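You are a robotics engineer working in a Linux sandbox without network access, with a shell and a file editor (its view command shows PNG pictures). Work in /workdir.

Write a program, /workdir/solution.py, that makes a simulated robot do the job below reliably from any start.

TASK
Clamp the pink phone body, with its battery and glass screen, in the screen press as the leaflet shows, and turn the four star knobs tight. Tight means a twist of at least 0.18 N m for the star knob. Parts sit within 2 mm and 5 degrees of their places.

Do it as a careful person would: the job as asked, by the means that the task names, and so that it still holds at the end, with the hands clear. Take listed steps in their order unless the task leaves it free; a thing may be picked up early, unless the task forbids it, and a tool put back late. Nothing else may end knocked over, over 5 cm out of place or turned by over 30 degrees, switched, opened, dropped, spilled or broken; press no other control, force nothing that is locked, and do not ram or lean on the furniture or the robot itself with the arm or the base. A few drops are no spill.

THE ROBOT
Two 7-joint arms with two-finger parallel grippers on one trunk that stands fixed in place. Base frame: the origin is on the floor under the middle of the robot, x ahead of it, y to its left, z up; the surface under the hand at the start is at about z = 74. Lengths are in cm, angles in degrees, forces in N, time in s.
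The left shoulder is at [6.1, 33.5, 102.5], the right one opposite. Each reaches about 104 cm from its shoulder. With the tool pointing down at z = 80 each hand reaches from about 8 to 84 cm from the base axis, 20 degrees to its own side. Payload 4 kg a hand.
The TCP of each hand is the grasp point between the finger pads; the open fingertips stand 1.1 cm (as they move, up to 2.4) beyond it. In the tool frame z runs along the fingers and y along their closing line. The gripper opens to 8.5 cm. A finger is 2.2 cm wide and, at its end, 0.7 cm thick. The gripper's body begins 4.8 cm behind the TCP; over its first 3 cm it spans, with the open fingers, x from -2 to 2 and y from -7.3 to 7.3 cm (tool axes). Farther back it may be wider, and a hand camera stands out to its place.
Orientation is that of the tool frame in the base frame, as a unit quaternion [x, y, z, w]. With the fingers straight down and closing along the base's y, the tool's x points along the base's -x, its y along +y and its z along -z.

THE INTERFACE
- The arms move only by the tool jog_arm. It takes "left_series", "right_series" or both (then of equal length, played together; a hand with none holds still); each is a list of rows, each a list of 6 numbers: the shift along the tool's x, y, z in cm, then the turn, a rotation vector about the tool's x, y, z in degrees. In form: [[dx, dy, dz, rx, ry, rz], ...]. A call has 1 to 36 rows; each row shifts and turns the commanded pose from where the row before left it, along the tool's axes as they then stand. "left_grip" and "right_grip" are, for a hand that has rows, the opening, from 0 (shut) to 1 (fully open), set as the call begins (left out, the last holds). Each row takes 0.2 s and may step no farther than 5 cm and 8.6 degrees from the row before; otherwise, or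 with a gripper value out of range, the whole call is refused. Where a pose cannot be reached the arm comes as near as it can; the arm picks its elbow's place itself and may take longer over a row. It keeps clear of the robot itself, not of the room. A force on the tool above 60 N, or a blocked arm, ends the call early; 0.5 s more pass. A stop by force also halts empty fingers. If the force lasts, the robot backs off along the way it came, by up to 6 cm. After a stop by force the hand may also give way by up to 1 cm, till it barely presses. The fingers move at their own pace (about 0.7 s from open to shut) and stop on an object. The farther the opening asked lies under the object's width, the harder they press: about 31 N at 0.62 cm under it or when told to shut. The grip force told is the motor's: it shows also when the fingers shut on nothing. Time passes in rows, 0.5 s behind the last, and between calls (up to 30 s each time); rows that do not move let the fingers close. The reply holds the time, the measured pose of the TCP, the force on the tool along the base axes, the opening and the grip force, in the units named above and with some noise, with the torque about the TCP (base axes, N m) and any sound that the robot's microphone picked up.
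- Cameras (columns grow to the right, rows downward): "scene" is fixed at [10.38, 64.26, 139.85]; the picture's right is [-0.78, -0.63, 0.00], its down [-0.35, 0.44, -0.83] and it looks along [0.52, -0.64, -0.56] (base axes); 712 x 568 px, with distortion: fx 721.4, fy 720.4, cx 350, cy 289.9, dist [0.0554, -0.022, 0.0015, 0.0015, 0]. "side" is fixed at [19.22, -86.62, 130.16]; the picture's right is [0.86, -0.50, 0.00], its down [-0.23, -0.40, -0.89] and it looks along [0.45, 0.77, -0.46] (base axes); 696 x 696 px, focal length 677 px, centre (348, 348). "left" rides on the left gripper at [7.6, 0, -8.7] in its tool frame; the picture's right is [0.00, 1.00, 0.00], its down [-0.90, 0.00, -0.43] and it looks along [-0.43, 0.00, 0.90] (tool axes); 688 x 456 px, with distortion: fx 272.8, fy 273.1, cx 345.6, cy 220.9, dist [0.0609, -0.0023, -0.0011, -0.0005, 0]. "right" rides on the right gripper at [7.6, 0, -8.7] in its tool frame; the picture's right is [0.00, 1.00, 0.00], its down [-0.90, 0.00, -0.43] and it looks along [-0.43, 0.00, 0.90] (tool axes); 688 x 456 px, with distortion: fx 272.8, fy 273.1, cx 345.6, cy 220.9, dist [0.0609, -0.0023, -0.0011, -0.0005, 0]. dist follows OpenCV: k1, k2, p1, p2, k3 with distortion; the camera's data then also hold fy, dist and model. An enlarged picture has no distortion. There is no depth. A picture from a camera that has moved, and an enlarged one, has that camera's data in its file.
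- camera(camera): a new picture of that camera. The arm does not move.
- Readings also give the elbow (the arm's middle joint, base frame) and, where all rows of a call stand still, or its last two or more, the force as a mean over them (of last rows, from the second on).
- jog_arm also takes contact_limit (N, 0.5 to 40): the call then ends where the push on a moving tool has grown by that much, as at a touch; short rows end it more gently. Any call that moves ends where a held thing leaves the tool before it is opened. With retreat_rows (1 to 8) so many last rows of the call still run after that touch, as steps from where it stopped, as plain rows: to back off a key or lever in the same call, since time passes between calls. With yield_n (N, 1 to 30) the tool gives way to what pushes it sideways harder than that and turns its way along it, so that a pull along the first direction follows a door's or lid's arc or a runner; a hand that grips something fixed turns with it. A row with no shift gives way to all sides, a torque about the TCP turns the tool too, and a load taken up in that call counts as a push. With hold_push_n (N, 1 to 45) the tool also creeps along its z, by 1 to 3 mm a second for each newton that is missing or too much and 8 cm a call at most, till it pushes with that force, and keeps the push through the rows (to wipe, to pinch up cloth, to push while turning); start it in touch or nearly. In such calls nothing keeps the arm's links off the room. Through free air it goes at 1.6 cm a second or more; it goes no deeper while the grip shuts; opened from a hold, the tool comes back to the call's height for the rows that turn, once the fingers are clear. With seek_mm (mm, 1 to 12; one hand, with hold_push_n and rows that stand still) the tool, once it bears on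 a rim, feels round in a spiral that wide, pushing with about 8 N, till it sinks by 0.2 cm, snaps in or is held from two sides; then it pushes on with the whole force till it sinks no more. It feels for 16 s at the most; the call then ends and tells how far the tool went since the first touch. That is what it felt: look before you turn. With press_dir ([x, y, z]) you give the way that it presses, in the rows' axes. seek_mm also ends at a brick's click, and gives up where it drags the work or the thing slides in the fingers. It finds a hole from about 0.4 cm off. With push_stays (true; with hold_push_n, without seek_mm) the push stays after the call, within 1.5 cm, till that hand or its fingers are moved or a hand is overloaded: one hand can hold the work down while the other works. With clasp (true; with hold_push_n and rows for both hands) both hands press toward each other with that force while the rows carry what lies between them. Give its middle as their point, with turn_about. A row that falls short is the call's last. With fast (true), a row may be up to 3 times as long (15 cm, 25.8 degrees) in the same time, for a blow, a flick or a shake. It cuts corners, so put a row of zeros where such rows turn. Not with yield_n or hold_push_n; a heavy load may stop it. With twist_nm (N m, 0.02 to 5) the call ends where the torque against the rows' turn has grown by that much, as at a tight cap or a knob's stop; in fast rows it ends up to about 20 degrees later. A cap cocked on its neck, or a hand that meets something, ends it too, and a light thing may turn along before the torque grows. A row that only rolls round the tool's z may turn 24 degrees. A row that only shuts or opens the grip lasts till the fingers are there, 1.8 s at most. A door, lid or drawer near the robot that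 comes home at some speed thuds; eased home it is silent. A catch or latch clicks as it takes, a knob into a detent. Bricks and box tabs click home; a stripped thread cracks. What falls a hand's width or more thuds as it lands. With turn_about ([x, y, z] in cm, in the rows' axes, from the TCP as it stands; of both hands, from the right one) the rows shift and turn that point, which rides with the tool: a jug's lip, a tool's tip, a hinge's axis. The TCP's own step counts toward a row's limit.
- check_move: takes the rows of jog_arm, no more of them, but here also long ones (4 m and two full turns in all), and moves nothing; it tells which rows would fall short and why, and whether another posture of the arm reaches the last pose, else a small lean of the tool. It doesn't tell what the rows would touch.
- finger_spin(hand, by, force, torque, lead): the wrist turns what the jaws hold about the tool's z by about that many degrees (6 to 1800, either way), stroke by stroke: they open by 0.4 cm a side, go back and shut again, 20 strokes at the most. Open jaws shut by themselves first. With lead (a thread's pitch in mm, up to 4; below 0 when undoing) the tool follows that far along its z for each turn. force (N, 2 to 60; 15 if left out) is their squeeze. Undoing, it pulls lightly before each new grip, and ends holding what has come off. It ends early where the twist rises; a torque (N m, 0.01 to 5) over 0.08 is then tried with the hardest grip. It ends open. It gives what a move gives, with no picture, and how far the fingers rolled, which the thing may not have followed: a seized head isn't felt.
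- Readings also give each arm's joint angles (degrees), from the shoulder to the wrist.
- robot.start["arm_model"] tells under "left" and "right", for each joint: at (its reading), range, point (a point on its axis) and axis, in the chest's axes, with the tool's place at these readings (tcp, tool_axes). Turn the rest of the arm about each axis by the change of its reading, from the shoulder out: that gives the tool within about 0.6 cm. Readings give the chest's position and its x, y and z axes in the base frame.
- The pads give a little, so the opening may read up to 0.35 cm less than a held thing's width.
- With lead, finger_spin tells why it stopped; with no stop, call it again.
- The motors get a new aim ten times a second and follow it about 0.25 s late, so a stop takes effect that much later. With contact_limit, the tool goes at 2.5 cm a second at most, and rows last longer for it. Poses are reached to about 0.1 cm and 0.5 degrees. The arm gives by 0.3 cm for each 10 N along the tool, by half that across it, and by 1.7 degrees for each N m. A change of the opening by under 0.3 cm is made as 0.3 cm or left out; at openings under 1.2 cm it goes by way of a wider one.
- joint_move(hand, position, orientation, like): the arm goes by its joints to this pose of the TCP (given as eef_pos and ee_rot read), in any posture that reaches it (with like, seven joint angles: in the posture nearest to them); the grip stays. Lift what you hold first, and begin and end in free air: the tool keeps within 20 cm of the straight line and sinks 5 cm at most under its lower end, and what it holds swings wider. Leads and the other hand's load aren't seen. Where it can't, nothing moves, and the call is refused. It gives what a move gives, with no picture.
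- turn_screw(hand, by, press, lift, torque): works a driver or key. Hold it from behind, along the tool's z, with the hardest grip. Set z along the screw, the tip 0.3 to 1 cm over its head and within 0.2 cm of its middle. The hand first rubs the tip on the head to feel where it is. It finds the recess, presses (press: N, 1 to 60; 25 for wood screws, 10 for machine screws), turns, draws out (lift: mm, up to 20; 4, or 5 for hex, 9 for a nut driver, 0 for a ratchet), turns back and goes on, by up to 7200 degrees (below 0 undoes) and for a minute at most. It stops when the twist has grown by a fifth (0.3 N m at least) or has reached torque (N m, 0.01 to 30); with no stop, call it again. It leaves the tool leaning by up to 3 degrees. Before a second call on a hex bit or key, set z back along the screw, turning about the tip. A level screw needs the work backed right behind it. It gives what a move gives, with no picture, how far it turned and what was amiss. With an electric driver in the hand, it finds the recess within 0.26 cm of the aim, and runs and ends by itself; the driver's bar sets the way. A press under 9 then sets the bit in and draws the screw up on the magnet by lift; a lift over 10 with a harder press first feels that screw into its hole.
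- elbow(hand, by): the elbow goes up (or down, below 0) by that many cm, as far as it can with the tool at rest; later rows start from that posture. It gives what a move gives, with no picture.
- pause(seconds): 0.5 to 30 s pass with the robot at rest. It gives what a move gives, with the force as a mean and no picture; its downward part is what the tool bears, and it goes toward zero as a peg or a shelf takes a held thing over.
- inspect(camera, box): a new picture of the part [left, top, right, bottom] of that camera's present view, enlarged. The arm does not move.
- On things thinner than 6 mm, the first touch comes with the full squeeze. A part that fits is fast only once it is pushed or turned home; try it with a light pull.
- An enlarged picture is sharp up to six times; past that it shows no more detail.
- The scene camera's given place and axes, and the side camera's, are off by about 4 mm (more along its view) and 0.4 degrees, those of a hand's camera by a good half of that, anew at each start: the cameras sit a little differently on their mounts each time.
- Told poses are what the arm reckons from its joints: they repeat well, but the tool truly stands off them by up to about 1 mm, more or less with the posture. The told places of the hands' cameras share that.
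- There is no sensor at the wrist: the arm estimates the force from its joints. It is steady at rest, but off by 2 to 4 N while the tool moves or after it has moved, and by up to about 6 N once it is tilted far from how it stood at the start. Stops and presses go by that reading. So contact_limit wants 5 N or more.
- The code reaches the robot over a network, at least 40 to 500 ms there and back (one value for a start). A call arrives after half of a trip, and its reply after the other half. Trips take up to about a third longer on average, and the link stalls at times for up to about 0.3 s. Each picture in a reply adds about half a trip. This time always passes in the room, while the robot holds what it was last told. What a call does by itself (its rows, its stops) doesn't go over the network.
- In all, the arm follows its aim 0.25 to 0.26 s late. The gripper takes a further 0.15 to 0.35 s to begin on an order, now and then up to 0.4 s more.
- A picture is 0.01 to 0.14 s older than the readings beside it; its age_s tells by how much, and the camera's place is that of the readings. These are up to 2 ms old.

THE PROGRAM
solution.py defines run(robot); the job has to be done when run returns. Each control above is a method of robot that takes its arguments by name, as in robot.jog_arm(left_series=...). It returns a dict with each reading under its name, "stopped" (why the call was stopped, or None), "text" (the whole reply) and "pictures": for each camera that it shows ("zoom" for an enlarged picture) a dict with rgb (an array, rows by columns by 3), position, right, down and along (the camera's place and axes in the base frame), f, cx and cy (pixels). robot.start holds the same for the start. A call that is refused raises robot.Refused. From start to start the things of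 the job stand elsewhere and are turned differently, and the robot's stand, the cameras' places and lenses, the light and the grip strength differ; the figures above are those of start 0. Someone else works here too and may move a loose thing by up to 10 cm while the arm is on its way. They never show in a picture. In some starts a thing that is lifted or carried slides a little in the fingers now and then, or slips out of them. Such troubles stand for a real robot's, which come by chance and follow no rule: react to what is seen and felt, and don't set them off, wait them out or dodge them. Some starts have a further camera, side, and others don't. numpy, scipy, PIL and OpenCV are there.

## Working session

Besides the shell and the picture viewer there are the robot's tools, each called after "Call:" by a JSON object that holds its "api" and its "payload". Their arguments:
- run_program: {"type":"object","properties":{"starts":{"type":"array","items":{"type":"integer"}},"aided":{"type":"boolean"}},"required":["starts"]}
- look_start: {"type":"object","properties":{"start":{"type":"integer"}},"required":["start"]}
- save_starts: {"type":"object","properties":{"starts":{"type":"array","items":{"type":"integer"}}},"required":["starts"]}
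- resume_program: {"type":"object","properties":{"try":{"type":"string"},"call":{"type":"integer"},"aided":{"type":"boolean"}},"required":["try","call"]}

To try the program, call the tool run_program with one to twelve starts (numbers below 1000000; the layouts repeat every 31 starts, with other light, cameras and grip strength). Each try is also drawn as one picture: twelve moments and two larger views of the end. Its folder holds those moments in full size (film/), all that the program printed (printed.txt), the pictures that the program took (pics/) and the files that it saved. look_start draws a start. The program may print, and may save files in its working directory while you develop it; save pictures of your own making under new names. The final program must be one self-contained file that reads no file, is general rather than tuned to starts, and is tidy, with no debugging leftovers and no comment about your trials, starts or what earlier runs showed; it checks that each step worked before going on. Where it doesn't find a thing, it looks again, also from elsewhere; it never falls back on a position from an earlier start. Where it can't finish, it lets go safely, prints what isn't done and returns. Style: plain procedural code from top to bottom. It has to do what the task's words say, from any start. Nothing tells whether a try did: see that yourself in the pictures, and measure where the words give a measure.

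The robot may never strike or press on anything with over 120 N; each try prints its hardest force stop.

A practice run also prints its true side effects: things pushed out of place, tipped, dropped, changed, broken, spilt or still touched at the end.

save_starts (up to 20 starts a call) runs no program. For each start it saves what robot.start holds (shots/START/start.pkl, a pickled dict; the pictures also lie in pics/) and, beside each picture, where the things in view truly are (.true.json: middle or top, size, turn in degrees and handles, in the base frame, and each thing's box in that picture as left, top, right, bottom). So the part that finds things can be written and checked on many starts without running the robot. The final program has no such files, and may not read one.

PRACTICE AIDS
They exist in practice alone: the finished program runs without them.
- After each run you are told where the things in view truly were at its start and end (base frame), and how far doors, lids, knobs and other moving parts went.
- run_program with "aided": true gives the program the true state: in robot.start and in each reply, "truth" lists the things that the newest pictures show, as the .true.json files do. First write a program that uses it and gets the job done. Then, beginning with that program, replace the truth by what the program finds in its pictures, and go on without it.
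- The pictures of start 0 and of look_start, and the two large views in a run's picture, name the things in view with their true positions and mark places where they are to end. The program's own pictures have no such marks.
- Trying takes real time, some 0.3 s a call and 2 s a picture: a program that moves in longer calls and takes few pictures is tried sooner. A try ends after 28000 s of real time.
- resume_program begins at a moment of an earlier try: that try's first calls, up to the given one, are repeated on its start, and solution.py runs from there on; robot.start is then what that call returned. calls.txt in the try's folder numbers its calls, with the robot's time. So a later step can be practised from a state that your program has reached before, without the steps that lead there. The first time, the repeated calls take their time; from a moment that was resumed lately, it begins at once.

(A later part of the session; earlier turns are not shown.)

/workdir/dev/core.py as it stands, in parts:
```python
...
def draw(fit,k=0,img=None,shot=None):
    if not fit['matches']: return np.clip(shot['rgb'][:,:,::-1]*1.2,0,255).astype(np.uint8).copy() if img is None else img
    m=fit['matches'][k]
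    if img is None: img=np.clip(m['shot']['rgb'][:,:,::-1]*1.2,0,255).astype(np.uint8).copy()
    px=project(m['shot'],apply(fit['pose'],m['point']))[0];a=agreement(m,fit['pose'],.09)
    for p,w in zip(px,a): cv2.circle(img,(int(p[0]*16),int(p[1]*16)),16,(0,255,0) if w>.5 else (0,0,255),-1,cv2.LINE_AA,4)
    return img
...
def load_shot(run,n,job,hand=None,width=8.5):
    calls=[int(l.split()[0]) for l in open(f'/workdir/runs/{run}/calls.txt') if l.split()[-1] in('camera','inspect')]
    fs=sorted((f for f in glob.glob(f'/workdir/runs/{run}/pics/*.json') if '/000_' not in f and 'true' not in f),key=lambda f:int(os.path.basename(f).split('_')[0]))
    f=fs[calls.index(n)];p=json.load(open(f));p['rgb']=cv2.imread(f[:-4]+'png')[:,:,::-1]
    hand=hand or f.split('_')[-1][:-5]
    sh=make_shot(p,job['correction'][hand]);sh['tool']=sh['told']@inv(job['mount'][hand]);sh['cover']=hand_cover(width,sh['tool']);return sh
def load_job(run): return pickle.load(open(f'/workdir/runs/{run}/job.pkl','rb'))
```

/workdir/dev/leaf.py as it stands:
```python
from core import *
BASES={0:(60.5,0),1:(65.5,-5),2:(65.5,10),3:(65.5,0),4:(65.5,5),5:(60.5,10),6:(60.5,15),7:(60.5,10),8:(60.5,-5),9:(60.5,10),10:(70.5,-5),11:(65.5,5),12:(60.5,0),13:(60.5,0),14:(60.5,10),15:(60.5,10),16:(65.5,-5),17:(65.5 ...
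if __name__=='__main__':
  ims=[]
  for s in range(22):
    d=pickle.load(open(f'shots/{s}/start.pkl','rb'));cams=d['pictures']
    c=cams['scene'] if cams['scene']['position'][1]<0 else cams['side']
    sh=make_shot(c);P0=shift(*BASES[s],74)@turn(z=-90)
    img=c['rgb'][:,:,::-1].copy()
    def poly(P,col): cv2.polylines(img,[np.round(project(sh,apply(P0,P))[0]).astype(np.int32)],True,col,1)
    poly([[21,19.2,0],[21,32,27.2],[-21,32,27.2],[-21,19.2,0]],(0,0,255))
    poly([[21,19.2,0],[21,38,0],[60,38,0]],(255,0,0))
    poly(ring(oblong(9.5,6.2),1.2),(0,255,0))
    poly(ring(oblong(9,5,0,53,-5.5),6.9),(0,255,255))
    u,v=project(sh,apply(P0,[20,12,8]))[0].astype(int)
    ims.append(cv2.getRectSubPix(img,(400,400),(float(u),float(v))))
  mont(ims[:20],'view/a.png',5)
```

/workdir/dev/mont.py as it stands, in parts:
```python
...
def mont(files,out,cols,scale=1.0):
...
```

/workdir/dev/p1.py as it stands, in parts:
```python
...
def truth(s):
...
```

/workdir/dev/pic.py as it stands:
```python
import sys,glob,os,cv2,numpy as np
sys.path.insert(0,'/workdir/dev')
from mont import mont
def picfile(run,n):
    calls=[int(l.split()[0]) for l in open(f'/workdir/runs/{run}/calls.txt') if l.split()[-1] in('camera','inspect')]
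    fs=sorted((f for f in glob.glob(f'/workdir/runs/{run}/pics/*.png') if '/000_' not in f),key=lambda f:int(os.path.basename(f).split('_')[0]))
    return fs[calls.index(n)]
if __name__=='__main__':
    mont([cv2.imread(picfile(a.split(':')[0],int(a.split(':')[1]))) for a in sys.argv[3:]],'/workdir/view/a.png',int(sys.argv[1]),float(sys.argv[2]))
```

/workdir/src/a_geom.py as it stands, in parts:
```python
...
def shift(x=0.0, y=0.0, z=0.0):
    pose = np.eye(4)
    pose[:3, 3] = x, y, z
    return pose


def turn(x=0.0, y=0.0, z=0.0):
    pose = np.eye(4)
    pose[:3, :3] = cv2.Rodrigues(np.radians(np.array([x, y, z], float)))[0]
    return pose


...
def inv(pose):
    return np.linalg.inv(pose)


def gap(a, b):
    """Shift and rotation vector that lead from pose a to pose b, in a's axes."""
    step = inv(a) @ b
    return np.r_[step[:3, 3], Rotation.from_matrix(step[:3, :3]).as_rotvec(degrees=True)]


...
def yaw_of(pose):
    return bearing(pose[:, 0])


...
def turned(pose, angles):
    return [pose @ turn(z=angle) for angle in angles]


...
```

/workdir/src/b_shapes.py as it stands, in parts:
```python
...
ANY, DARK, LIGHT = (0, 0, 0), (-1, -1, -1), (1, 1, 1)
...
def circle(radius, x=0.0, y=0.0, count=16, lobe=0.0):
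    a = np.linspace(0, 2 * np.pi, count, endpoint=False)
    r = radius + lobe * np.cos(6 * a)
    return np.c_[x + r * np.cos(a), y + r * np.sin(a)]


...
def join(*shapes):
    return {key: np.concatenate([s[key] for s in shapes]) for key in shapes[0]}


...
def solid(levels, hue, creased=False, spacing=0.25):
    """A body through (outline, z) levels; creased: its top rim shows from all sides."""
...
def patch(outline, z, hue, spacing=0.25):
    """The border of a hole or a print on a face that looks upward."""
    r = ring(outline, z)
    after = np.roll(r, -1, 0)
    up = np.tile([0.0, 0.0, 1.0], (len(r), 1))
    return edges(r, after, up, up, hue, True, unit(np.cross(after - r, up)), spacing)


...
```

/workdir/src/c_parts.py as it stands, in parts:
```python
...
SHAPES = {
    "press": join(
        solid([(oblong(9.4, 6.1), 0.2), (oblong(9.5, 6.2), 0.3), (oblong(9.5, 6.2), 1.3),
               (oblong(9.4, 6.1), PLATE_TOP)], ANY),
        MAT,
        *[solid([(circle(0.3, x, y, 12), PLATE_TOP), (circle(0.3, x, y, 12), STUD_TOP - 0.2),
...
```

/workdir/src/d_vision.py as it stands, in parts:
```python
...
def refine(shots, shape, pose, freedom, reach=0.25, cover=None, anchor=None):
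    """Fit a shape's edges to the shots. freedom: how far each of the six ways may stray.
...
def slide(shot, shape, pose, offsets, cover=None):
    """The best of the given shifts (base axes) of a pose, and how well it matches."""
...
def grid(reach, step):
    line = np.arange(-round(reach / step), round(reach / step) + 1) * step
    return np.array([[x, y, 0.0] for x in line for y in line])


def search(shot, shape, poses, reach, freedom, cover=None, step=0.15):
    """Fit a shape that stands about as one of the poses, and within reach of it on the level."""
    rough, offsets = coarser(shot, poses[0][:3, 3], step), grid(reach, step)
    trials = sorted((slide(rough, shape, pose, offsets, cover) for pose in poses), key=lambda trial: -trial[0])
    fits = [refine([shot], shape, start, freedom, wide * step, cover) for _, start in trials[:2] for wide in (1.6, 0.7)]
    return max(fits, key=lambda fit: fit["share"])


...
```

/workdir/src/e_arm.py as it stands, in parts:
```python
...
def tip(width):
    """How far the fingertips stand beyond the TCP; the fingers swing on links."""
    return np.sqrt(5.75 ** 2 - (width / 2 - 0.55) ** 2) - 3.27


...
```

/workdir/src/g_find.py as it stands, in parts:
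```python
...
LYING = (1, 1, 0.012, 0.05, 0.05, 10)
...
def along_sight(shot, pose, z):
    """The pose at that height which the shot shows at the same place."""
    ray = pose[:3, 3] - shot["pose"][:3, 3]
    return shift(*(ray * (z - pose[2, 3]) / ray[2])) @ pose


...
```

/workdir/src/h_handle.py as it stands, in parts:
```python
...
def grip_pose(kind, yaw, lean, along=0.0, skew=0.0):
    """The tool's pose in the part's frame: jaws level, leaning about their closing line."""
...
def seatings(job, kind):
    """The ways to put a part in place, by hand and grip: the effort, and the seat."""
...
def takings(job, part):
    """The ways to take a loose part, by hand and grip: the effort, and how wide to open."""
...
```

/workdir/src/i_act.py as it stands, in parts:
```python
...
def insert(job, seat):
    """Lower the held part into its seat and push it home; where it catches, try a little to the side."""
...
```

```bash
cd /workdir && dev/lg 017_start3 422 475 170; echo ...; dev/lg 017_start3 600 700 170
```

```text
[422] PLACED knob [0.04 0 0.52 0.13 0.09 53.52] 0.97 0.97 1.0
[422] PLAN knob right 120 0 4.2 [70.59 -33.92 73.92] False
[424] sight knob [70.51 -33.92 73.93] [-0.06 0.06 0 0 0 0.37] 0.95 0.95 14.68 1.0
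[430] gripped 2.8 39.8 [0 0 -0.05 0 0 -0.1]
[432] held knob [-0.18 0.3 0.1 13.42 7.48 0.17] 0.81 0.82 1.0 2.8
[434] held knob [0 -0.01 0.01 -0.03 -0.03 0.02] 0.8 0.8 1.0 2.8
[436] held knob [0 0 0.01 -0.03 -0.03 0.03] 0.8 0.79 1.0 2.8
[438] held knob [0 0 0.01 -0.03 -0.03 0.04] 0.82 0.81 1.0 2.8
[439] press [0 -0.03 0 0 0.23 -0.02] 0.74 0.52 92.23
[440] <jog_arm> right hand out of reach, approached as far as the arm can: row 13 (row 13: joint 4 at its end (1 is at the shoulder); short by 0.6 cm and 0.0 degrees)
[441] <jog_arm> right hand out of reach, approached as far as the arm can: row 7 (row 7: joint 4 at its end (1 is at the shoulder); short by 0.6 cm and 1.0 degrees)
[442] <jog_arm> right hand out of reach, approached as far as the arm can: row 1 (row 1: joint 4 at its end (1 is at the shoulder); short by 0.3 cm and 0.0 degrees)
[443] <jog_arm> right hand out of reach, approached as far as the arm can: row 1 (row 1: joint 4 at its end (1 is at the shoulder); short by 0.3 cm and 0.0 degrees)
[443] hover [3.02 -2.2 1.35 1.81 2.95 -0.47] [-0.5 -1.6 0.4]
[444] <jog_arm> right hand out of reach, approached as far as the arm can: row 5 (row 5: joint 4 at its end (1 is at the shoulder); short by 0.3 cm and 1.0 degrees)
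[445] <jog_arm> right hand out of reach, approached as far as the arm can: row 31 (row 31: joint 4 at its end (1 is at the shoulder); short by 0.3 cm and 8.0 degrees)
[446] pulled [0.25 3.4 1.47] 0.28 [-0.7 -0.6 0.9]
[446] RETRY knob
[449] held knob [0 0 0.01 -0.02 -0.04 0.02] 0.79 0.79 1.0 2.8
[451] held knob [0 0 0 -0.04 -0.02 -0.07] 0.81 0.79 1.0 2.8
[453] held knob [0 0 0 -0.03 -0.02 -0.08] 0.81 0.79 1.0 2.8
[454] press [0.02 -0.05 0 0.04 0.17 -0.04] 0.73 0.55 93.76
[455] <jog_arm> right hand out of reach, approached as far as the arm can: row 8 (row 8: joint 4 at its end (1 is at the shoulder); short by 0.6 cm and 0.0 degrees)
[456] <jog_arm> right hand out of reach, approached as far as the arm can: row 1 (row 1: joint 4 at its end (1 is at the shoulder); short by 0.3 cm and 0.0 degrees)
[457] <jog_arm> right hand out of reach, approached as far as the arm can: row 1 (row 1: joint 4 at its end (1 is at the shoulder); short by 0.3 cm and 0.0 degrees)
[458] <jog_arm> right hand out of reach, approached as far as the arm can: row 5 (row 5: joint 4 at its end (1 is at the shoulder); short by 0.6 cm and 1.0 degrees)
[458] hover [3.54 -2.56 1.54 1.57 1.67 -0.45] [0.6 -1.7 0.8]
[459] <jog_arm> right hand out of reach, approached as far as the arm can: row 5 (row 5: joint 4 at its end (1 is at the shoulder); short by 0.3 cm and 0.0 degrees)
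[460] <jog_arm> right hand out of reach, approached as far as the arm can: row 31 (row 31: joint 4 at its end (1 is at the shoulder); short by 0.1 cm and 4.0 degrees)
[461] pulled [0.54 4.2 1.66] 0.33 [0.9 -0.5 2.4]
[461] RETRY knob
[464] held knob [0 0 0 -0.03 -0.02 -0.02] 0.79 0.79 1.0 2.8
[466] held knob [0 0 0 -0.03 -0.02 -0.04] 0.81 0.78 1.0 2.8
[468] held knob [0 0 0 -0.02 -0.02 0.] 0.81 0.81 1.0 2.8
[469] press [0.01 -0.05 0 0.06 0.15 -0.05] 0.74 0.58 93.67
[470] <jog_arm> right hand out of reach, approached as far as the arm can: row 5 (row 5: joint 4 at its end (1 is at the shoulder); short by 0.6 cm and 0.0 degrees)
[471] <jog_arm> right hand out of reach, approached as far as the arm can: row 3 (row 3: joint 4 at its end (1 is at the shoulder); short by 0.6 cm and 0.0 degrees)
[472] <jog_arm> right hand out of reach, approached as far as the arm can: row 3 (row 3: joint 4 at its end (1 is at the shoulder); short by 0.6 cm and 0.0 degrees)
[473] <jog_arm> right hand out of reach, approached as far as the arm can: row 2 (row 2: joint 4 at its end (1 is at the shoulder); short by 0.6 cm and 1.0 degrees)
[473] hover [3.64 -2.69 1.53 1.09 1.58 -0.06] [-0.4 -2.6 1.1]
[474] <jog_arm> right hand out of reach, approached as far as the arm can: row 5 (row 5: joint 4 at its end (1 is at the shoulder); short by 0.3 cm and 0.0 degrees)
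[475] <jog_arm> right hand out of reach, approached as far as the arm can: row 31 (row 31: joint 4 at its end (1 is at the shoulder); short by 0.2 cm and 4.0 degrees)
...
[600] <jog_arm> right hand out of reach, approached as far as the arm can: row 5 (row 5: joint 4 at its end (1 is at the shoulder); short by 0.6 cm and 0.0 degrees)
[601] <jog_arm> right hand out of reach, approached as far as the arm can: row 2 (row 2: joint 4 at its end (1 is at the shoulder); short by 0.6 cm and 0.0 degrees)
[602] <jog_arm> right hand out of reach, approached as far as the arm can: row 2 (row 2: joint 4 at its end (1 is at the shoulder); short by 0.6 cm and 0.0 degrees)
[603] <jog_arm> right hand out of reach, approached as far as the arm can: row 2 (row 2: joint 4 at its end (1 is at the shoulder); short by 0.6 cm and 0.0 degrees)
[603] hover [3.13 -2.22 1.66 0.77 1.13 0.05] [0.6 -0.4 0.2]
[604] <jog_arm> right hand out of reach, approached as far as the arm can: row 5 (row 5: joint 4 at its end (1 is at the shoulder); short by 0.3 cm and 0.0 degrees)
[607] <jog_arm> right hand out of reach, approached as far as the arm can: row 1 (row 1: joint 4 at its end (1 is at the shoulder); short by 0.3 cm and 0.0 degrees)
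[607] pulled [3.68 1.09 1.39] 0.0 [1.2 -1.2 1.5]
[611] press [0.03 -0.06 0 -0.04 -0.02 0.12] 0.68 0.63 88.59
[612] PLACED knob [-0.3 0.16 0.44 -0.16 -0.16 50.91] 0.09 0.12 0.34
[615] sight knob [71.39 -17.7 73.92] [0.1 -0.06 0 0 0 51.24] 0.54 0.55 12.31 0.81
[624] sight knob [71.12 -17.73 73.92] [-0.03 0.03 0 0 0 9.84] 0.45 0.37 11.07 0.78
[627] sight knob [71.37 -17.86 73.92] [0 0.02 0 0 0 62.03] 0.74 0.65 10.22 1.0
[627] PLAN knob right 60 0 4.2 [71.37 -17.86 73.92] False
[629] sight knob [71.31 -17.87 73.92] [0.01 0.06 0 0 0 1.66] 0.7 0.71 11.88 1.0
[635] gripped 3.0 34.9 [0.04 0.05 -0.01 0.11 -0.01 -0.18]
[637] held knob [0.15 0.38 0.2 20.95 -11.63 1.99] 0.82 0.82 1.0 3.0
[639] held knob [0.01 0.01 0.01 0.01 0.02 0.11] 0.82 0.82 1.0 3.0
[641] held knob [0 0 0.01 0.05 0.03 -0.03] 0.81 0.79 1.0 3.0
[643] held knob [0 0 0.01 0.05 0.02 -0.01] 0.82 0.8 1.0 3.0
[644] press [-0.02 -0.05 0 -0.04 0.19 0.03] 0.68 0.54 85.7
[645] <jog_arm> right hand out of reach, approached as far as the arm can: row 3 (row 3: joint 6 at its end (1 is at the shoulder); short by 0.3 cm and 0.0 degrees)
[646] <jog_arm> right hand out of reach, approached as far as the arm can: row 1 (row 1: joint 6 at its end (1 is at the shoulder); short by 0.3 cm and 0.0 degrees)
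[647] <jog_arm> right hand out of reach, approached as far as the arm can: row 2 (row 2: joint 6 at its end (1 is at the shoulder); short by 0.3 cm and 0.0 degrees)
[648] <jog_arm> right hand out of reach, approached as far as the arm can: row 1 (row 1: joint 6 at its end (1 is at the shoulder); short by 0.4 cm and 0.0 degrees)
[648] hover [-1.21 -9.75 2.09 0.62 -0.17 -0.15] [0 -1. 1.2]
[649] <jog_arm> right hand out of reach, approached as far as the arm can: row 10 (row 10: joint 4, 6 at its end (1 is at the shoulder); short by 0.3 cm and 0.0 degrees)
[650] <jog_arm> right hand out of reach, approached as far as the arm can: row 29 (row 29: joint 4 at its end (1 is at the shoulder); short by 1.0 cm and 7.0 degrees)
[651] pulled [6.68 6.36 2.28] 0.41 [-0.6 -1.9 1.1]
[651] RETRY knob
[654] held knob [-0.23 0.02 -0.42 -6.93 4.46 -0.22] 0.4 0.45 0.94 2.8
[656] held knob [-0.21 0.02 -0.42 -6.74 4.23 0.23] 0.44 0.5 0.93 2.8
[658] held knob [-0.24 0.05 -0.45 -6.95 4.15 0.4] 0.4 0.43 0.91 2.8
[659] press [-0.08 -0.02 0 -0.15 0.04 -0.03] 0.67 0.47 78.97
[660] <jog_arm> right hand out of reach, approached as far as the arm can: row 4 (row 4: joint 6 at its end (1 is at the shoulder); short by 0.4 cm and 0.0 degrees)
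[661] <jog_arm> right hand out of reach, approached as far as the arm can: row 1 (row 1: joint 6 at its end (1 is at the shoulder); short by 0.4 cm and 0.0 degrees)
[662] <jog_arm> right hand out of reach, approached as far as the arm can: row 1 (row 1: joint 6 at its end (1 is at the shoulder); short by 0.4 cm and 0.0 degrees)
[663] <jog_arm> right hand out of reach, approached as far as the arm can: row 1 (row 1: joint 6 at its end (1 is at the shoulder); short by 0.4 cm and 0.0 degrees)
[663] hover [-1.2 -9.88 2.03 0.47 0.07 -0.21] [0.9 -1.9 0.6]
[664] <jog_arm> right hand out of reach, approached as far as the arm can: row 6 (row 6: joint 4, 6 at its end (1 is at the shoulder); short by 0.3 cm and 0.0 degrees)
[665] <jog_arm> right hand out of reach, approached as far as the arm can: row 29 (row 29: joint 4 at its end (1 is at the shoulder); short by 1.1 cm and 8.0 degrees)
[666] pulled [7.01 6.48 2.29] 0.31 [1.7 -1.4 2.6]
[666] RETRY knob
[669] held knob [-0.24 0.06 -0.42 -7. 3.99 0.73] 0.43 0.48 0.91 2.77
[671] held knob [-0.26 0.04 -0.37 -7.15 4.17 0.35] 0.42 0.47 0.94 2.77
[673] held knob [-0.25 0.06 -0.4 -7.07 4.08 0.64] 0.38 0.42 0.93 2.77
[674] press [-0.08 -0.03 0 -0.18 0.07 0.01] 0.64 0.42 81.68
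[675] <jog_arm> right hand out of reach, approached as far as the arm can: row 3 (row 3: joint 6 at its end (1 is at the shoulder); short by 0.4 cm and 0.0 degrees)
[676] <jog_arm> right hand out of reach, approached as far as the arm can: row 1 (row 1: joint 6 at its end (1 is at the shoulder); short by 0.3 cm and 0.0 degrees)
[677] <jog_arm> right hand out of reach, approached as far as the arm can: row 1 (row 1: joint 6 at its end (1 is at the shoulder); short by 0.3 cm and 0.0 degrees)
[678] <jog_arm> right hand out of reach, approached as far as the arm can: row 1 (row 1: joint 6 at its end (1 is at the shoulder); short by 0.3 cm and 0.0 degrees)
[678] hover [-1.17 -9.93 2.05 0.34 0 -0.12] [-0.1 -2.4 0.1]
[679] <jog_arm> right hand out of reach, approached as far as the arm can: row 6 (row 6: joint 4, 6 at its end (1 is at the shoulder); short by 0.3 cm and 0.0 degrees)
[680] <jog_arm> right hand out of reach, approached as far as the arm can: row 29 (row 29: joint 4 at its end (1 is at the shoulder); short by 1.0 cm and 7.0 degrees)
[681] pulled [7.08 6.35 2.24] 0.3 [0.4 -1.6 1.7]
[681] RETRY knob
[684] held knob [-0.26 -0.06 0 -7.11 4.16 0.66] 0.39 0.44 0.96 2.77
[686] held knob [-0.34 -0.08 -0.06 -10.48 6.12 -0.05] 0.34 0.38 0.96 2.77
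[688] held knob [-0.34 -0.08 -0.04 -10.41 6.01 1.] 0.34 0.4 0.94 2.77
[689] press [-0.04 -0.13 0 -0.04 0.09 -0.47] 0.78 0.58 80.49
[690] <jog_arm> right hand out of reach, approached as far as the arm can: row 4 (row 4: joint 6 at its end (1 is at the shoulder); short by 0.3 cm and 0.0 degrees)
[691] <jog_arm> right hand out of reach, approached as far as the arm can: row 1 (row 1: joint 6 at its end (1 is at the shoulder); short by 0.4 cm and 0.0 degrees)
[692] <jog_arm> right hand out of reach, approached as far as the arm can: row 1 (row 1: joint 6 at its end (1 is at the shoulder); short by 0.4 cm and 0.0 degrees)
[693] <jog_arm> right hand out of reach, approached as far as the arm can: row 1 (row 1: joint 6 at its end (1 is at the shoulder); short by 0.4 cm and 0.0 degrees)
[693] hover [-0.95 -9.77 2.06 0.52 -0.12 0.37] [-0.8 -0.5 -0.1]
[694] <jog_arm> right hand out of reach, approached as far as the arm can: row 10 (row 10: joint 4, 6 at its end (1 is at the shoulder); short by 0.3 cm and 0.0 degrees)
[695] <jog_arm> right hand out of reach, approached as far as the arm can: row 29 (row 29: joint 4 at its end (1 is at the shoulder); short by 0.5 cm and 4.0 degrees)
[696] pulled [7.18 5.86 2.09] 0.38 [0.3 -0.3 1.8]
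[696] RETRY knob
[699] held knob [-0.54 -0.28 -0.03 -17.24 10.5 -0.22] 0.3 0.25 0.96 2.69
```

```bash
cd /workdir && ls runs/017_start3/*held_knob* | head -5; cat dev/mont.py; python - <<'E'
import sys,cv2,glob
sys.path.insert(0,'dev')
from mont import mont
from pic import picfile
a=sorted(glob.glob('runs/017_start3/dbg_*held_knob*'))
n0=int(a[0].split('dbg_')[1][:4])
ims=[cv2.imread(a[0]),cv2.imread('runs/017_start3/dbg_0432_held_knob.jpg'),cv2.imread('runs/017_start2/dbg_0460_held_knob.jpg'),cv2.imread(picfile('017_start3',n0)),cv2.imread(picfile('017_start3',432)),cv2.imread(picfile('017_start2',460))]
mont(ims,'view/a.png',3,0.8)
E
```

```text
runs/017_start3/dbg_0406_held_knob.jpg
runs/017_start3/dbg_0408_held_knob.jpg
runs/017_start3/dbg_0432_held_knob.jpg
runs/017_start3/dbg_0434_held_knob.jpg
runs/017_start3/dbg_0436_held_knob.jpg
import sys,cv2,numpy as np
def mont(files,out,cols,scale=1.0):
    ims=[cv2.imread(f) if isinstance(f,str) else f for f in files]
    ims=[cv2.resize(i,None,fx=scale,fy=scale,interpolation=cv2.INTER_AREA if scale<1 else cv2.INTER_CUBIC) for i in ims]
    h=max(i.shape[0] for i in ims);w=max(i.shape[1] for i in ims)
    rows=(len(ims)+cols-1)//cols
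    o=np.zeros((rows*h,cols*w,3),np.uint8)
    for k,i in enumerate(ims):
        o[k//cols*h:k//cols*h+i.shape[0],k%cols*w:k%cols*w+i.shape[1]]=i
    cv2.imwrite(out,o)
if __name__=='__main__':
    mont(sys.argv[4:],sys.argv[1],int(sys.argv[2]),float(sys.argv[3]))
```

View /workdir/view/a.png

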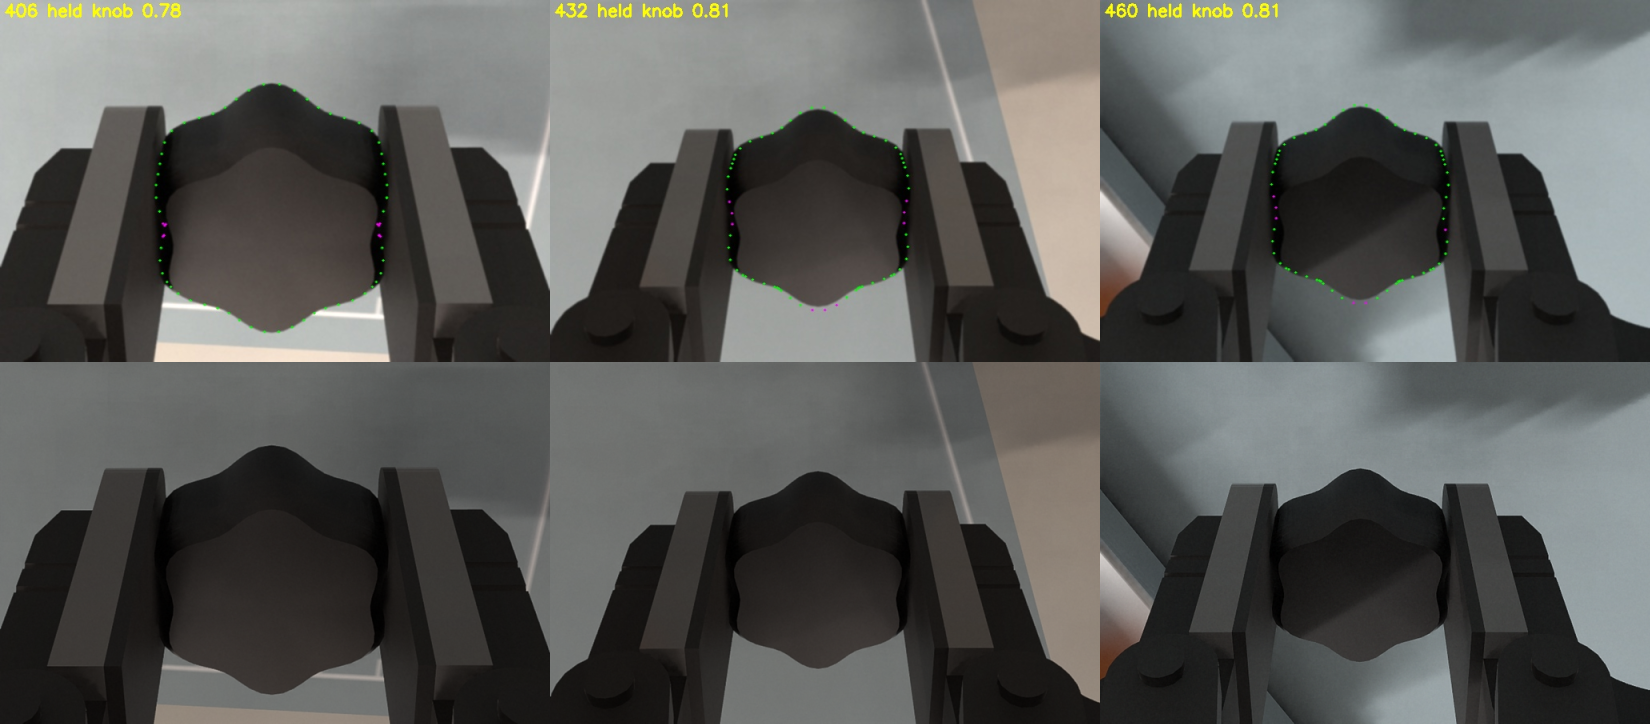

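```bash
cd /workdir && grep -n "sight glass\|PLAN glass" runs/017_start4/log.txt | sed 's/  */ /g' | cut -c1-160 | head -20; tail -12 runs/017_start4/log.txt | sed 's/  */ /g'| cut -c1-160; echo; N=$(grep -m1 "PLAN bar" runs/017_start6/log.txt | sed 's/\[\([0-9]*\).*/\1/'); dev/lg 017_start6 $N $((N+400)) 150 | grep -v "held\|press" | head -40; cat dev/p1.py | head -12; cat dev/p4.py
```

```text
6:[43 56s] sight glass [68.06 37.94 73.94] [-0.01 0.3 -0.95 0.02 -0.01 0.2 ] 0.74 0.51 44.95 1.0
[227 318s] hover [-0. -0.11 0.52 -0.14 -0.12 0.18] [ 1.4 -1.5 2.1]
[228 320s] <jog_arm> stopped in row 7 (left hand): the force on the tool changed by as much as was asked; the commanded pose now lies on the row's line, as far 
[228 320s] entered [-0. 0.01 0.27 0.02 -0.11 0.18] 0.4 [ 0.4 -2.3 3. ]
[231 324s] press [-0.01 0.05 0. 0.02 0.08 -0.33] 0.71 0.53 60.08
[232 324s] PLACED battery [ 0.05 0.03 0.28 -0.01 -0.26 0.13] 0.91 0.91 0.63
[235 331s] <jog_arm> stopped in row 14 (left hand): the force on the tool changed by as much as was asked; the commanded pose now lies on the row's line, as far
[235 331s] tamped 15 0.17
[240 338s] tamped 15 -0.03
[245 346s] tamped 15 -0.01
[248 348s] press [-0.02 -0.03 0. 0.02 0.06 -0.09] 0.73 0.5 60.01
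[249 348s] PLACED battery [ 0.04 0.05 -0.07 0.08 -0.05 0.2 ] 0.91 0.91 0.57
[250 353s] END

[318] PLACED plate [-0.04 -0.03 -0.06 -0.18 -0.33 0.24] 0.92 0.87 1.0
[318] PLAN bar left 180 0 3.2 [73.51 20.89 73.9] False
[320] sight bar [73.47 20.9 73.9] [-0.01 0.04 0.01 0 0.01 -0.06] 0.94 0.86 33.97 1.0
[326] gripped 1.79 30.8 [0.02 0.01 -0.05 -0.31 -0.15 0.2]
[335] hover [0.05 0.05 1.95 -0.01 -0.16 0.11] [-1.4 1.3 1.7]
[336] entered [0.07 0.05 1.2 -0.01 -0.16 0.11] 1.7 [0 2.8 1.]
[339] pushed 7 [0.07 -0.03 -0.05 0.07 -0.01 0.09] [-0.4 1. 2.7]
[344] PLACED bar [0.02 -0.04 0.05 -0.03 -0.64 0.08] 0.9 0.62 1.0
[345] END
from core import *
from leaf import BASES
def truth(s):
    T={}
    for f in glob.glob(f'shots/{s}/pics/*.true.json'):
        for t in json.load(open(f))['things']: T[(t['name'],tuple(t['centre']))]=t
    out=[]
    for t in T.values():
        for kind,spec in KINDS.items():
            if spec['name'] in t['name']: out.append({'kind':kind,'pose':shift(*t['centre'][:2],t['foot_top_z'][0])@turn(z=t['yaw']+{'bar':90,'knob':30}.get(kind,0))})
    return out
if __name__=='__main__':
from p1 import *
LEAF={1:(-8.7,18),10:(6.8,17.5),11:(-4.7,20),16:(-4,20),14:(2.5,21),15:(2,19.6),17:(1,19),3:(-1.5,19)}
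def fake(s):
    P0=shift(*BASES[s],74)@turn(z=-90)
    job={'press':dict.fromkeys(HANDS,P0),'leaflet':P0@shift(*LEAF.get(s,(0,19.2))),'placed':[],'loose':truth(s),'racks':[],'load':None,'shoulder':{'left':np.array([6,33,102.5]),'right':np.array([6,-33,102.5])}}
    job['racks']=[obstacle(p['pose'],-3.8,3.8,-5.5,5.5,-2,-.2) for p in job['loose'] if p['kind'] in ON_RACKS]
    return job
if __name__=='__main__':
  for s in eval(sys.argv[1]):
    job=fake(s);out=[];t=time.time()
    for kind in KINDS:
        for _ in range(10):
            if not free_seats(job,kind): break
            parts=[p for p in job['loose'] if p['kind']==kind]
            seated=seatings(job,kind)
            if not seated: out.append(kind+' NOSEAT')
            if not parts: job['placed'].append((kind,free_seats(job,kind)[0]));continue
            plans=[p for p in (plan(job,q,seated) for q in parts) if p]
            if not plans: out.append('%s NOPLAN %s'%(kind,[(q['pose'][:2,3],round(yaw_of(q['pose']))) for q in parts]));break
            p=min(plans,key=lambda p:p['effort'])
            out.append('%s%s%d%s%s'%(kind[:2],p['hand'][0].upper(),p['grasp']['lean'],'*' if 'spot' in p else '','~%.1f'%p['width'] if abs(p['width']-KINDS[kind]['width']-1.4)>.01 else ''))
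            if 'spot' in p: p['part']['pose']=p['spot']
            else: job['loose']=[q for q in job['loose'] if q is not p['part']];job['placed'].append((kind,p['seat']))
    print(s,BASES[s],round(time.time()-t),' '.join(out),flush=True)
```

```bash
cd /workdir && grep "sight bar\|leaflet" runs/017_start6/log.txt | sed 's/  */ /g'; python - <<'E'
import sys
sys.path.insert(0,'dev')
from p1 import *
from pic import picfile
for s,k in((4,'glass'),(6,'bar')):
    print([(p['pose'][:3,3],yaw_of(p['pose'])) for p in truth(s) if p['kind']==k])
    job=load_job('017_start%d'%s)
    for p in job['loose']:
        if p['kind']==k: print(p['pose'][:3,3],yaw_of(p['pose']),len(takings(job,p)),len(seatings(job,k)))
    print(job['press']['left'][:3,3])
mont([cv2.imread('runs/017_start4/dbg_0043_sight_glass.jpg'),cv2.imread(picfile('017_start4',43)),cv2.imread(glob.glob('shots/6/pics/*scene.png')[0])],'view/a.png',3,0.9)
E
```

```text
[37 45s] leaflet [ 0.01 19.27 0.05 -0. -0.01 0.05] 0.79 96.37
[47 56s] sight bar [73.51 20.89 73.9 ] [ 0. -0.04 0. -0.01 0. 0.09] 0.92 0.53 46.03 1.0
[62 76s] sight bar [60.32 6.29 73.98] [-0.05 0.57 0. 0. 0. 0.08] 0.62 0.52 29.22 0.79
[320 422s] sight bar [73.47 20.9 73.9 ] [-0.01 0.04 0.01 0. 0.01 -0.06] 0.94 0.86 33.97 1.0
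[(array([68.1, 37.6, 75. ]), 11.0)]
[68.058 37.94  73.938] 11.307416734934687 0 36
[65.493  4.978 73.919]
[(array([73.5, 20.9, 74. ]), -127.99999999999997), (array([ 81.7, -15.4,  74. ]), -66.0)]
[60.319  6.289 73.975] 0.04957514966062142 0 30
[60.478 15.011 73.896]
```

View /workdir/view/a.png

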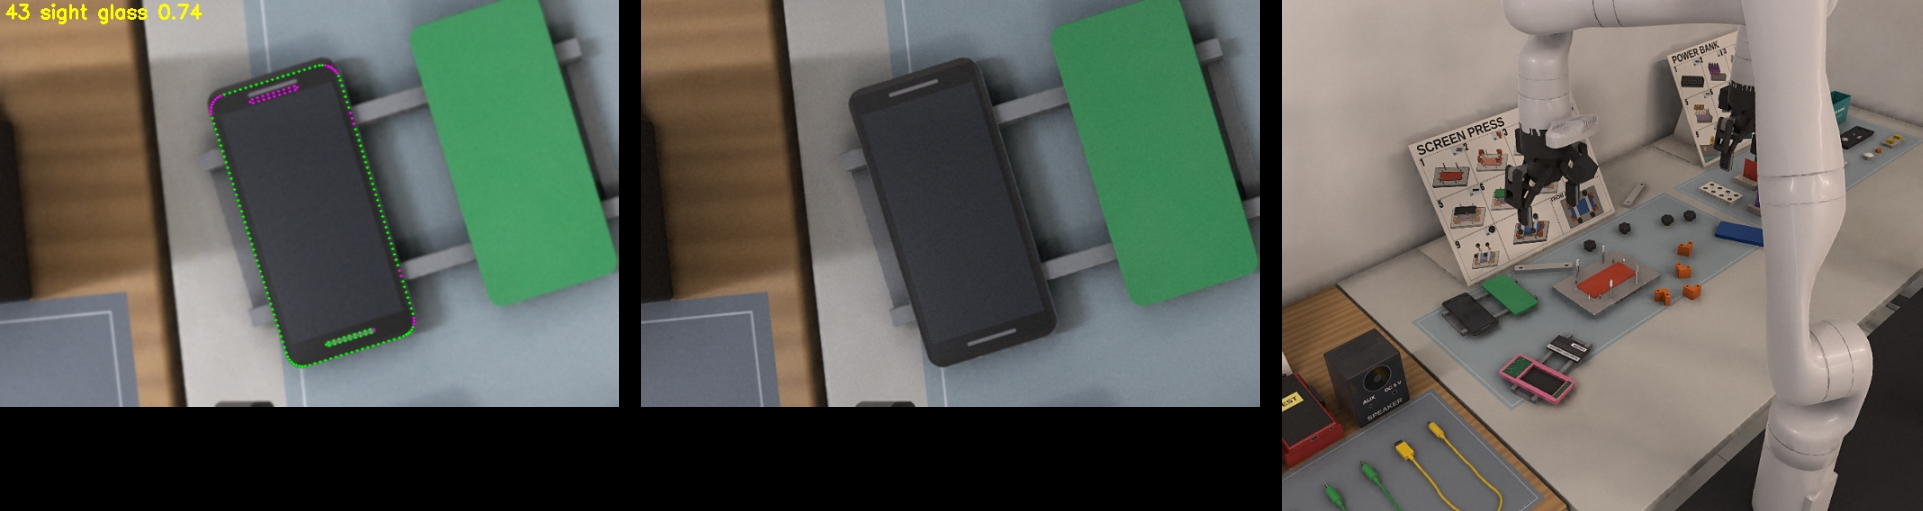

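```bash
cd /workdir && for f in runs/*/log.txt; do grep -B7 -A6 "SLIPPED" $f | grep "gripped\|SLIPPED\|sight\|left the" | sed 's/  */ /g' | cut -c1-140 | sed "s|^|$(basename $(dirname $f)) |"; done | head -60; python - <<'E'
import sys
sys.path.insert(0,'dev')
from p1 import *
job=load_job('017_start4')
sh=load_shot('017_start4',43,job,'left')
p=[p for p in job['loose'] if p['kind']=='glass'][0]['pose']
for z in (74.92,73.92):
    q=along_sight(sh,p,z)
    f=refine([sh],SHAPES['glass'],q,LYING,0.25);print(f['pose'][:3,3],f['share'],f['weakest'])
    f=search(sh,SHAPES['glass'],turned(q,(-3,0,3)),0.9,LYING);print(f['pose'][:3,3],f['share'],f['weakest'])
    for dx in (-.3,0,.3):
      f=refine([sh],SHAPES['glass'],q@shift(dx),(1,1,1,1,1,3),0.25);print(' free',f['pose'][:3,3],f['share'],f['weakest'])
E
```

```text
011_start0 [193 260s] sight body [42.85 14.15 74.94] [-0.04 -0.04 0.04 0. 0.05 -0.02] 0.91 0.84 62.57 0.94
011_start0 [199 270s] gripped 5.81 30.4 [-0.02 0. -0.03 0.18 0.27 0.17]
011_start0 [202 272s] <jog_arm> stopped in row 1 (left hand): the held thing left the tool; the commanded pose is now the measured one
011_start0 [202 272s] SLIPPED body [42.84 14.12 79.55]
011_start0 [206 278s] sight body [42.79 14.22 74.92] [-0. 0. -0.01 -0.01 -0.01 0.01] 0.85 0.74 61.37 1.0
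011_start0 [208 282s] sight body [42.73 14.21 74.95] [-0.05 0.02 0.03 -0. 0.07 -0.09] 0.9 0.82 62.57 0.94
011_start0 [214 291s] gripped 5.81 30.0 [ 0.02 0.05 -0.07 -0.16 0.2 0.38]
011_start5 [239 338s] <jog_arm> stopped in row 6 (left hand): the held thing left the tool; the commanded pose is now the measured one
011_start5 [239 338s] SLIPPED glass [60.8 10.09 78.77]
011_start5 [245 347s] sight glass [69.34 37.94 73.86] [-0.43 -0.18 -1.01 -0.01 -0. 0.08] 0.72 0.14 30.48 0.39
011_start5 [266 396s] sight glass [42.58 27.94 73.86] [-0.04 0.54 -1. 0. -0. 0.02] 0.46 0.27 40.45 0.71
011_start5 [277 420s] sight glass [43.71 23.33 73.85] [ 0.24 0.69 -0.97 -0.04 -0. -0.18] 0.57 0.05 44.95 0.74
011_start5 [281 428s] sight glass [ 13.41 -48.62 74.04] [-0.53 -0.11 -0.98 0. 0.02 -0.06] 0.43 0.05 43.49 0.71
011_start5 [282 428s] sight glass [ 13.39 -48.61 74.04] [ 0.01 0.69 -0. 0. 0.02 0.15] 0.42 0.05 43.49 0.7
011_start5 [323 522s] sight glass [ 13.42 -49.28 74.04] [-0.53 -0.76 -0.99 0. 0.02 0.43] 0.36 0.05 44.95 0.51
013_start5 [237 340s] sight glass [69.45 40. 74.86] [-0.04 -0.05 0.01 -0. -0. -0.05] 0.86 0.81 44.95 1.0
013_start5 [243 349s] gripped 5.81 36.4 [ 0. -0.04 -0.03 0. 0.23 0.21]
013_start5 [246 354s] <jog_arm> stopped in row 13 (left hand): the held thing left the tool; the commanded pose is now the measured one
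013_start5 [246 354s] SLIPPED glass [60.79 10.69 82.85]
013_start5 [255 365s] sight glass [69.27 39.4 74.86] [-0.23 -0.08 -0. 0. -0. 0.47] 0.45 0.08 35.52 0.4
013_start5 [276 412s] sight glass [42.59 27.94 73.86] [-0.04 0.54 -0.99 0. -0. -0.03] 0.46 0.27 40.7 0.72
013_start5 [287 435s] sight glass [43.72 23.3 73.85] [ 0.24 0.7 -0.97 -0.03 -0. -0.1 ] 0.6 0.06 44.95 0.74
013_start5 [291 443s] sight glass [ 13.43 -48.59 74.06] [-0. 0.73 0.01 0. 0. 0.28] 0.43 0.06 43.36 0.71
017_start2 [258 332s] sight foam [69.04 26.19 74.92] [-0.1 -0.03 -0.02 0. -0.03 -0.04] 0.91 0.84 35.97 1.0
017_start2 [264 340s] <jog_arm> stopped in row 3 (left hand): the held thing left the tool; the commanded pose is now the measured one
017_start2 [264 340s] gripped 5.96 1.9 [ 0. -0. 0.01 0.23 -0.12 -0.02]
017_start2 [265 341s] <jog_arm> stopped in row 2 (left hand): the held thing left the tool; the commanded pose is now the measured one
017_start2 [265 341s] SLIPPED foam [69.04 26.21 79.04]
017_start2 [270 347s] sight foam [69.16 26.23 74.94] [ 0.03 0.04 -0.01 0. -0.01 -0.01] 0.95 0.91 34.77 1.0
017_start2 [272 350s] sight foam [69.06 26.19 74.92] [-0.1 -0.04 -0.02 0. -0.03 -0.07] 0.91 0.83 35.97 1.0
017_start2 [278 358s] gripped 5.35 1.4 [ 0.05 -0. -0.04 0. 0. 0.27]
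017_start6 [276 355s] sight plate [ 52.21 -20.27 73.88] [-0.2 -0.01 -0.09 -0. -0.02 0.08] 0.89 0.79 37.05 1.0
017_start6 [282 363s] gripped 5.8 35.2 [-0.01 0.02 -0.01 -0.09 -0.14 -0.09]
017_start6 [285 367s] <jog_arm> heard: thud | stopped in row 11 (left hand): the held thing left the tool; the commanded pose is now the measured one
017_start6 [285 367s] SLIPPED plate [56.14 -3.26 85.2 ]
017_start6 [291 378s] sight plate [55.38 -7.22 73.97] [-0.01 -0.04 -0.01 -0. -0.01 -0.11] 0.93 0.83 35.17 1.0
017_start6 [294 388s] sight plate [55.18 -7.23 73.9 ] [ 0.18 0.08 -0.06 -0. 0.01 0.03] 0.89 0.79 37.05 1.0
017_start6 [300 396s] gripped 5.8 35.1 [ 0.01 -0.01 0.01 0.02 0.11 -0.22]
[68.155 37.621 74.909] 0.7056126655028899 0.5047599664928925
[68.155 37.621 74.909] 0.7081806528783834 0.511390850836374
 free [67.704 37.471 75.343] 0.6075660659557888 0.10771045574304183
 free [68.141 37.716 74.78 ] 0.9320202512891149 0.9240865529203638
 free [68.141 37.716 74.78 ] 0.9321269644989914 0.9242779261743084
[68.058 37.939 73.939] 0.7440014030718441 0.5083032821106711
[68.058 37.939 73.939] 0.7440322329363249 0.5080924230407252
 free [67.987 38.055 73.445] 0.7286596197456495 0.6326240756325148
 free [68.064 37.897 74.082] 0.8205364611218929 0.5105096718847891
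 free [68.141 37.717 74.778] 0.9318779838987149 0.9240836891935867
```

```bash
cd /workdir && cat src/b_shapes.py; cat dev/x6.py | head -30
```

```text
# ---------------------------------------------------------------- shapes
# A shape holds points along its edges, for matching with pictures, and
# triangles, for telling which of those points are hidden. An edge's hue is the
# way in which the colour changes from its outside to its inside (zero: any).

ANY, DARK, LIGHT = (0, 0, 0), (-1, -1, -1), (1, 1, 1)
ORANGE, RED, PINK = (1, 0, -2), (1, -1, -1), (1, -1.5, 0)
GREEN, BLUE = (-1, 1, -0.2), (-2, 0, 1)


def ring(outline, z):
    return np.c_[outline, np.full(len(outline), float(z))]


def oblong(hx, hy, radius=0.0, x=0.0, y=0.0):
    points = []
    for k, (sx, sy) in enumerate(((1, 1), (-1, 1), (-1, -1), (1, -1))):
        for a in np.radians(90 * k + np.linspace(0, 90, 5 if radius > 0.3 else 3 if radius else 1)):
            points.append([x + sx * (hx - radius) + radius * np.cos(a),
                           y + sy * (hy - radius) + radius * np.sin(a)])
    return np.array(points)


def circle(radius, x=0.0, y=0.0, count=16, lobe=0.0):
    a = np.linspace(0, 2 * np.pi, count, endpoint=False)
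    r = radius + lobe * np.cos(6 * a)
    return np.c_[x + r * np.cos(a), y + r * np.sin(a)]


def edges(starts, ends, face1, face2, hue, marked, outward=None, spacing=0.25):
    lengths = norm(ends - starts)
    counts = np.ceil(lengths / spacing).astype(int)
    i = np.repeat(np.arange(len(starts)), counts)
    along = np.concatenate([(np.arange(n) + 0.5) / max(n, 1) for n in counts])[:, None]
    outward = unit(face1 + face2) if outward is None else outward
    return {"point": starts[i] + along * (ends - starts)[i], "tangent": unit(ends - starts)[i],
            "face1": face1[i], "face2": face2[i], "outward": outward[i],
            "length": lengths[i] / counts[i], "marked": np.full(len(i), marked),
            "hue": np.tile(unit(np.array(hue, float)), (len(i), 1)),
            "triangle": np.zeros((0, 3, 3))}


def join(*shapes):
    return {key: np.concatenate([s[key] for s in shapes]) for key in shapes[0]}


def moved(shape, pose):
    out = dict(shape, point=apply(pose, shape["point"]), triangle=apply(pose, shape["triangle"]))
    for key in ("tangent", "face1", "face2", "outward"):
        out[key] = shape[key] @ pose[:3, :3].T
    return out


def subset(shape, keep):
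    return {key: value if key == "triangle" else value[keep] for key, value in shape.items()}


def solid(levels, hue, creased=False, spacing=0.25):
    """A body through (outline, z) levels; creased: its top rim shows from all sides."""
    rings = [ring(outline, z) for outline, z in levels]
    after = [np.roll(r, -1, 0) for r in rings]
    up = np.tile([0.0, 0.0, 1.0], (len(rings[0]), 1))
    sides = [unit(np.cross(after[k] - rings[k], rings[k + 1] - rings[k]))
             for k in range(len(rings) - 1)]
    faces = [-up] + sides + [up]
    pieces, triangles = [], []
    for k, r in enumerate(rings):
        top = k == len(rings) - 1
        pieces.append(edges(r, after[k], faces[k], faces[k + 1], hue, creased and top, None, spacing))
        if not top:
            pieces.append(edges(r, rings[k + 1], sides[k], np.roll(sides[k], 1, 0), hue, False,
                                None, spacing))
            triangles += [np.stack([r, after[k], after[k + 1]], 1),
                          np.stack([r, after[k + 1], rings[k + 1]], 1)]
    for r, way in ((rings[0], -1), (rings[-1], 1)):
        triangles.append(np.stack([np.tile(r[0], (len(r) - 2, 1)), r[1:-1], r[2:]][::way], 1))
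    return dict(join(*pieces), triangle=np.concatenate(triangles))


def patch(outline, z, hue, spacing=0.25):
    """The border of a hole or a print on a face that looks upward."""
    r = ring(outline, z)
    after = np.roll(r, -1, 0)
    up = np.tile([0.0, 0.0, 1.0], (len(r), 1))
    return edges(r, after, up, up, hue, True, unit(np.cross(after - r, up)), spacing)


def block(x0, x1, y0, y1, z0, z1):
    outline = oblong((x1 - x0) / 2, abs(y1 - y0) / 2, 0, (x0 + x1) / 2, (y0 + y1) / 2)
    return solid([(outline, z0), (outline, z1)], ANY, spacing=0.8)


def ell(inset):
    a, b = 1.3 - inset, 0.3 + inset
    return np.array([[a, a], [-a, a], [-a, b], [b, b], [b, -a], [a, -a]])


def twist(job,hand,axis):
    return job['now'][hand+'_ft_torque'][2]+np.cross(tool(job,hand)[:3,3]-axis[:3,3],force(job,hand))[2]
def run(robot):
    job=resumed(robot);kind='knob';K=[]
    for _ in range(4):
        seated=seatings(job,kind)
        while True:
            choice=min([p for p in (plan(job,part,seated) for part in job['loose']) if p],key=lambda p:p['effort'])
            hand=choice['hand']
            note("PLAN", kind, hand, choice["grasp"]["yaw"], choice["grasp"]["lean"], choice["width"], "spot" in choice)
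            if not pick(job,choice): continue
            if 'spot' not in choice: break
            set_down(job,choice['spot'])
        seat=choice['seat'];lean=choice['grasp']['lean']
        first,last=sweep(job,hand,seat,lean)
        target=line_up(job,seat,(0,0))
        def rep(t,s=None): print(t,bool(s),gap(target,tool(job,hand)@L)[:3],force(job,hand),round(twist(job,hand,target),2),opening(job,hand),job['now'][hand+'_joint angles'][6])
        L=job['load']['pose'];print(hand,seat[:2,3],lean,round(first-last));rep('hover')
        s=move(job,hand,carrying(job,target@shift(z=.3)),step=.1,touching=True);rep('down',s)
        n=int((first-last)//8)
        for k in range(0,n,8):
            s=jog(job,hand,[carrying(job,target@shift(z=.3)@turn(z=-8*j)) for j in range(k+1,min(k+8,n)+1)],touching=True);rep('turn',s)
        for z in (.55,.8,1.0,.55):
            s=move(job,hand,carrying(job,target@shift(z=z)@turn(z=-8*n)),step=.1,touching=True);rep('pull %.2f'%z,s)
        print('seen',gap(target,check_load(job)))
        job['load']=None;grip(job,hand,KNOB_OPEN);rep('open');rise(job,hand,5)
        job['placed'].append((kind,seat@shift(z=.5)));K.append(dict(hand=hand,seat=seat,target=target,L=L,n=n,lean=lean))
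    job['K']=K
    mark(job,'job.pkl');finish()
```

```bash
cd /workdir && cat > dev/k1.py <<'E'
from p1 import *
def K(r1=1.345,l1=.11,z0=.9,z1=1.75,r2=1.22,l2=.1,z2=2.0):
    s=solid([(circle(r1, count=48, lobe=l1), z0), (circle(r1, count=48, lobe=l1), z1),(circle(r2, count=48, lobe=l2), z2)], DARK)
    return join(s,patch(circle(r2,count=48,lobe=l2),z2,ANY),solid([(circle(0.71), 0), (circle(0.71), 0.9)], ANY))
cases=[('017_start3',406,'right',180),('017_start3',432,'right',120),('017_start2',460,'left',120),('017_start2',417,'right',180),('017_start2',443,'right',180),('017_start3',436,'right',120)]
ims=[]
for run,n,h,yaw in cases:
    job=load_job(run);sh=load_shot(run,n,job,h,2.8)
    pose=sh['tool']@inv(grip_pose('knob',yaw,0))
    for shape in (SHAPES['knob'],K()):
        f=refine([sh],shape,pose,(0.2,0.2,0.1,1.5,1.5,2),0.25)
        pad = sh["tool"] @ shift(z=tip(2.8))
        alt=[refine([sh],shape,slide(sh,shape,pad @ turn(y=a) @ inv(pad) @ pose,grid(.9,.08))[1],(0.2,0.2,0.1,1.5,1.5,2),.12)['share'] for a in (-24,-16,-8,8,16,24)]
        print(n,gap(pose,f['pose']).round(2),round(f['share'],2),round(f['weakest'],2),np.round(alt,2))
    ims.append(draw(f))
mont(ims,'view/a.png',3,0.8)
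E
python dev/k1.py
```

```text
406 [ 0.02 -0.01  0.08  0.09 -0.13 -0.2 ] 0.79 0.8 [0.72 0.79 0.72 0.74 0.66 0.48]
406 [ 0.02 -0.01  0.07  0.28 -0.87 -0.21] 0.86 0.79 [0.57 0.67 0.68 0.84 0.59 0.42]
432 [ 0.   -0.04  0.04 -0.29 -0.27  0.14] 0.8 0.74 [0.74 0.82 0.73 0.8  0.69 0.48]
432 [ 0.01 -0.03  0.02 -0.79 -0.76 -0.04] 0.87 0.73 [0.6  0.67 0.67 0.85 0.62 0.44]
460 [ 0.01 -0.03  0.19  0.12 -0.21 -0.18] 0.78 0.72 [0.6  0.73 0.72 0.74 0.62 0.47]
460 [ 0.02 -0.04  0.19 -0.71 -1.03 -0.24] 0.85 0.72 [0.53 0.64 0.67 0.84 0.59 0.14]
417 [ 0.01  0.01  0.04  0.   -0.19  0.22] 0.79 0.8 [0.75 0.82 0.74 0.75 0.68 0.47]
417 [ 0.02  0.01  0.02  0.13 -0.91  0.16] 0.81 0.8 [0.59 0.68 0.68 0.79 0.62 0.43]
443 [ 0.03  0.01  0.03 -0.07 -0.39 -0.21] 0.79 0.8 [0.75 0.81 0.7  0.78 0.68 0.46]
443 [ 0.03  0.01  0.01 -0.08 -1.09 -0.27] 0.81 0.76 [0.57 0.67 0.65 0.8  0.61 0.42]
436 [ 0.   -0.03  0.04 -0.21 -0.29  0.07] 0.77 0.74 [0.74 0.8  0.72 0.77 0.67 0.49]
436 [ 0.01 -0.03  0.02 -0.88 -0.83 -0.12] 0.84 0.74 [0.62 0.67 0.66 0.82 0.62 0.43]
```

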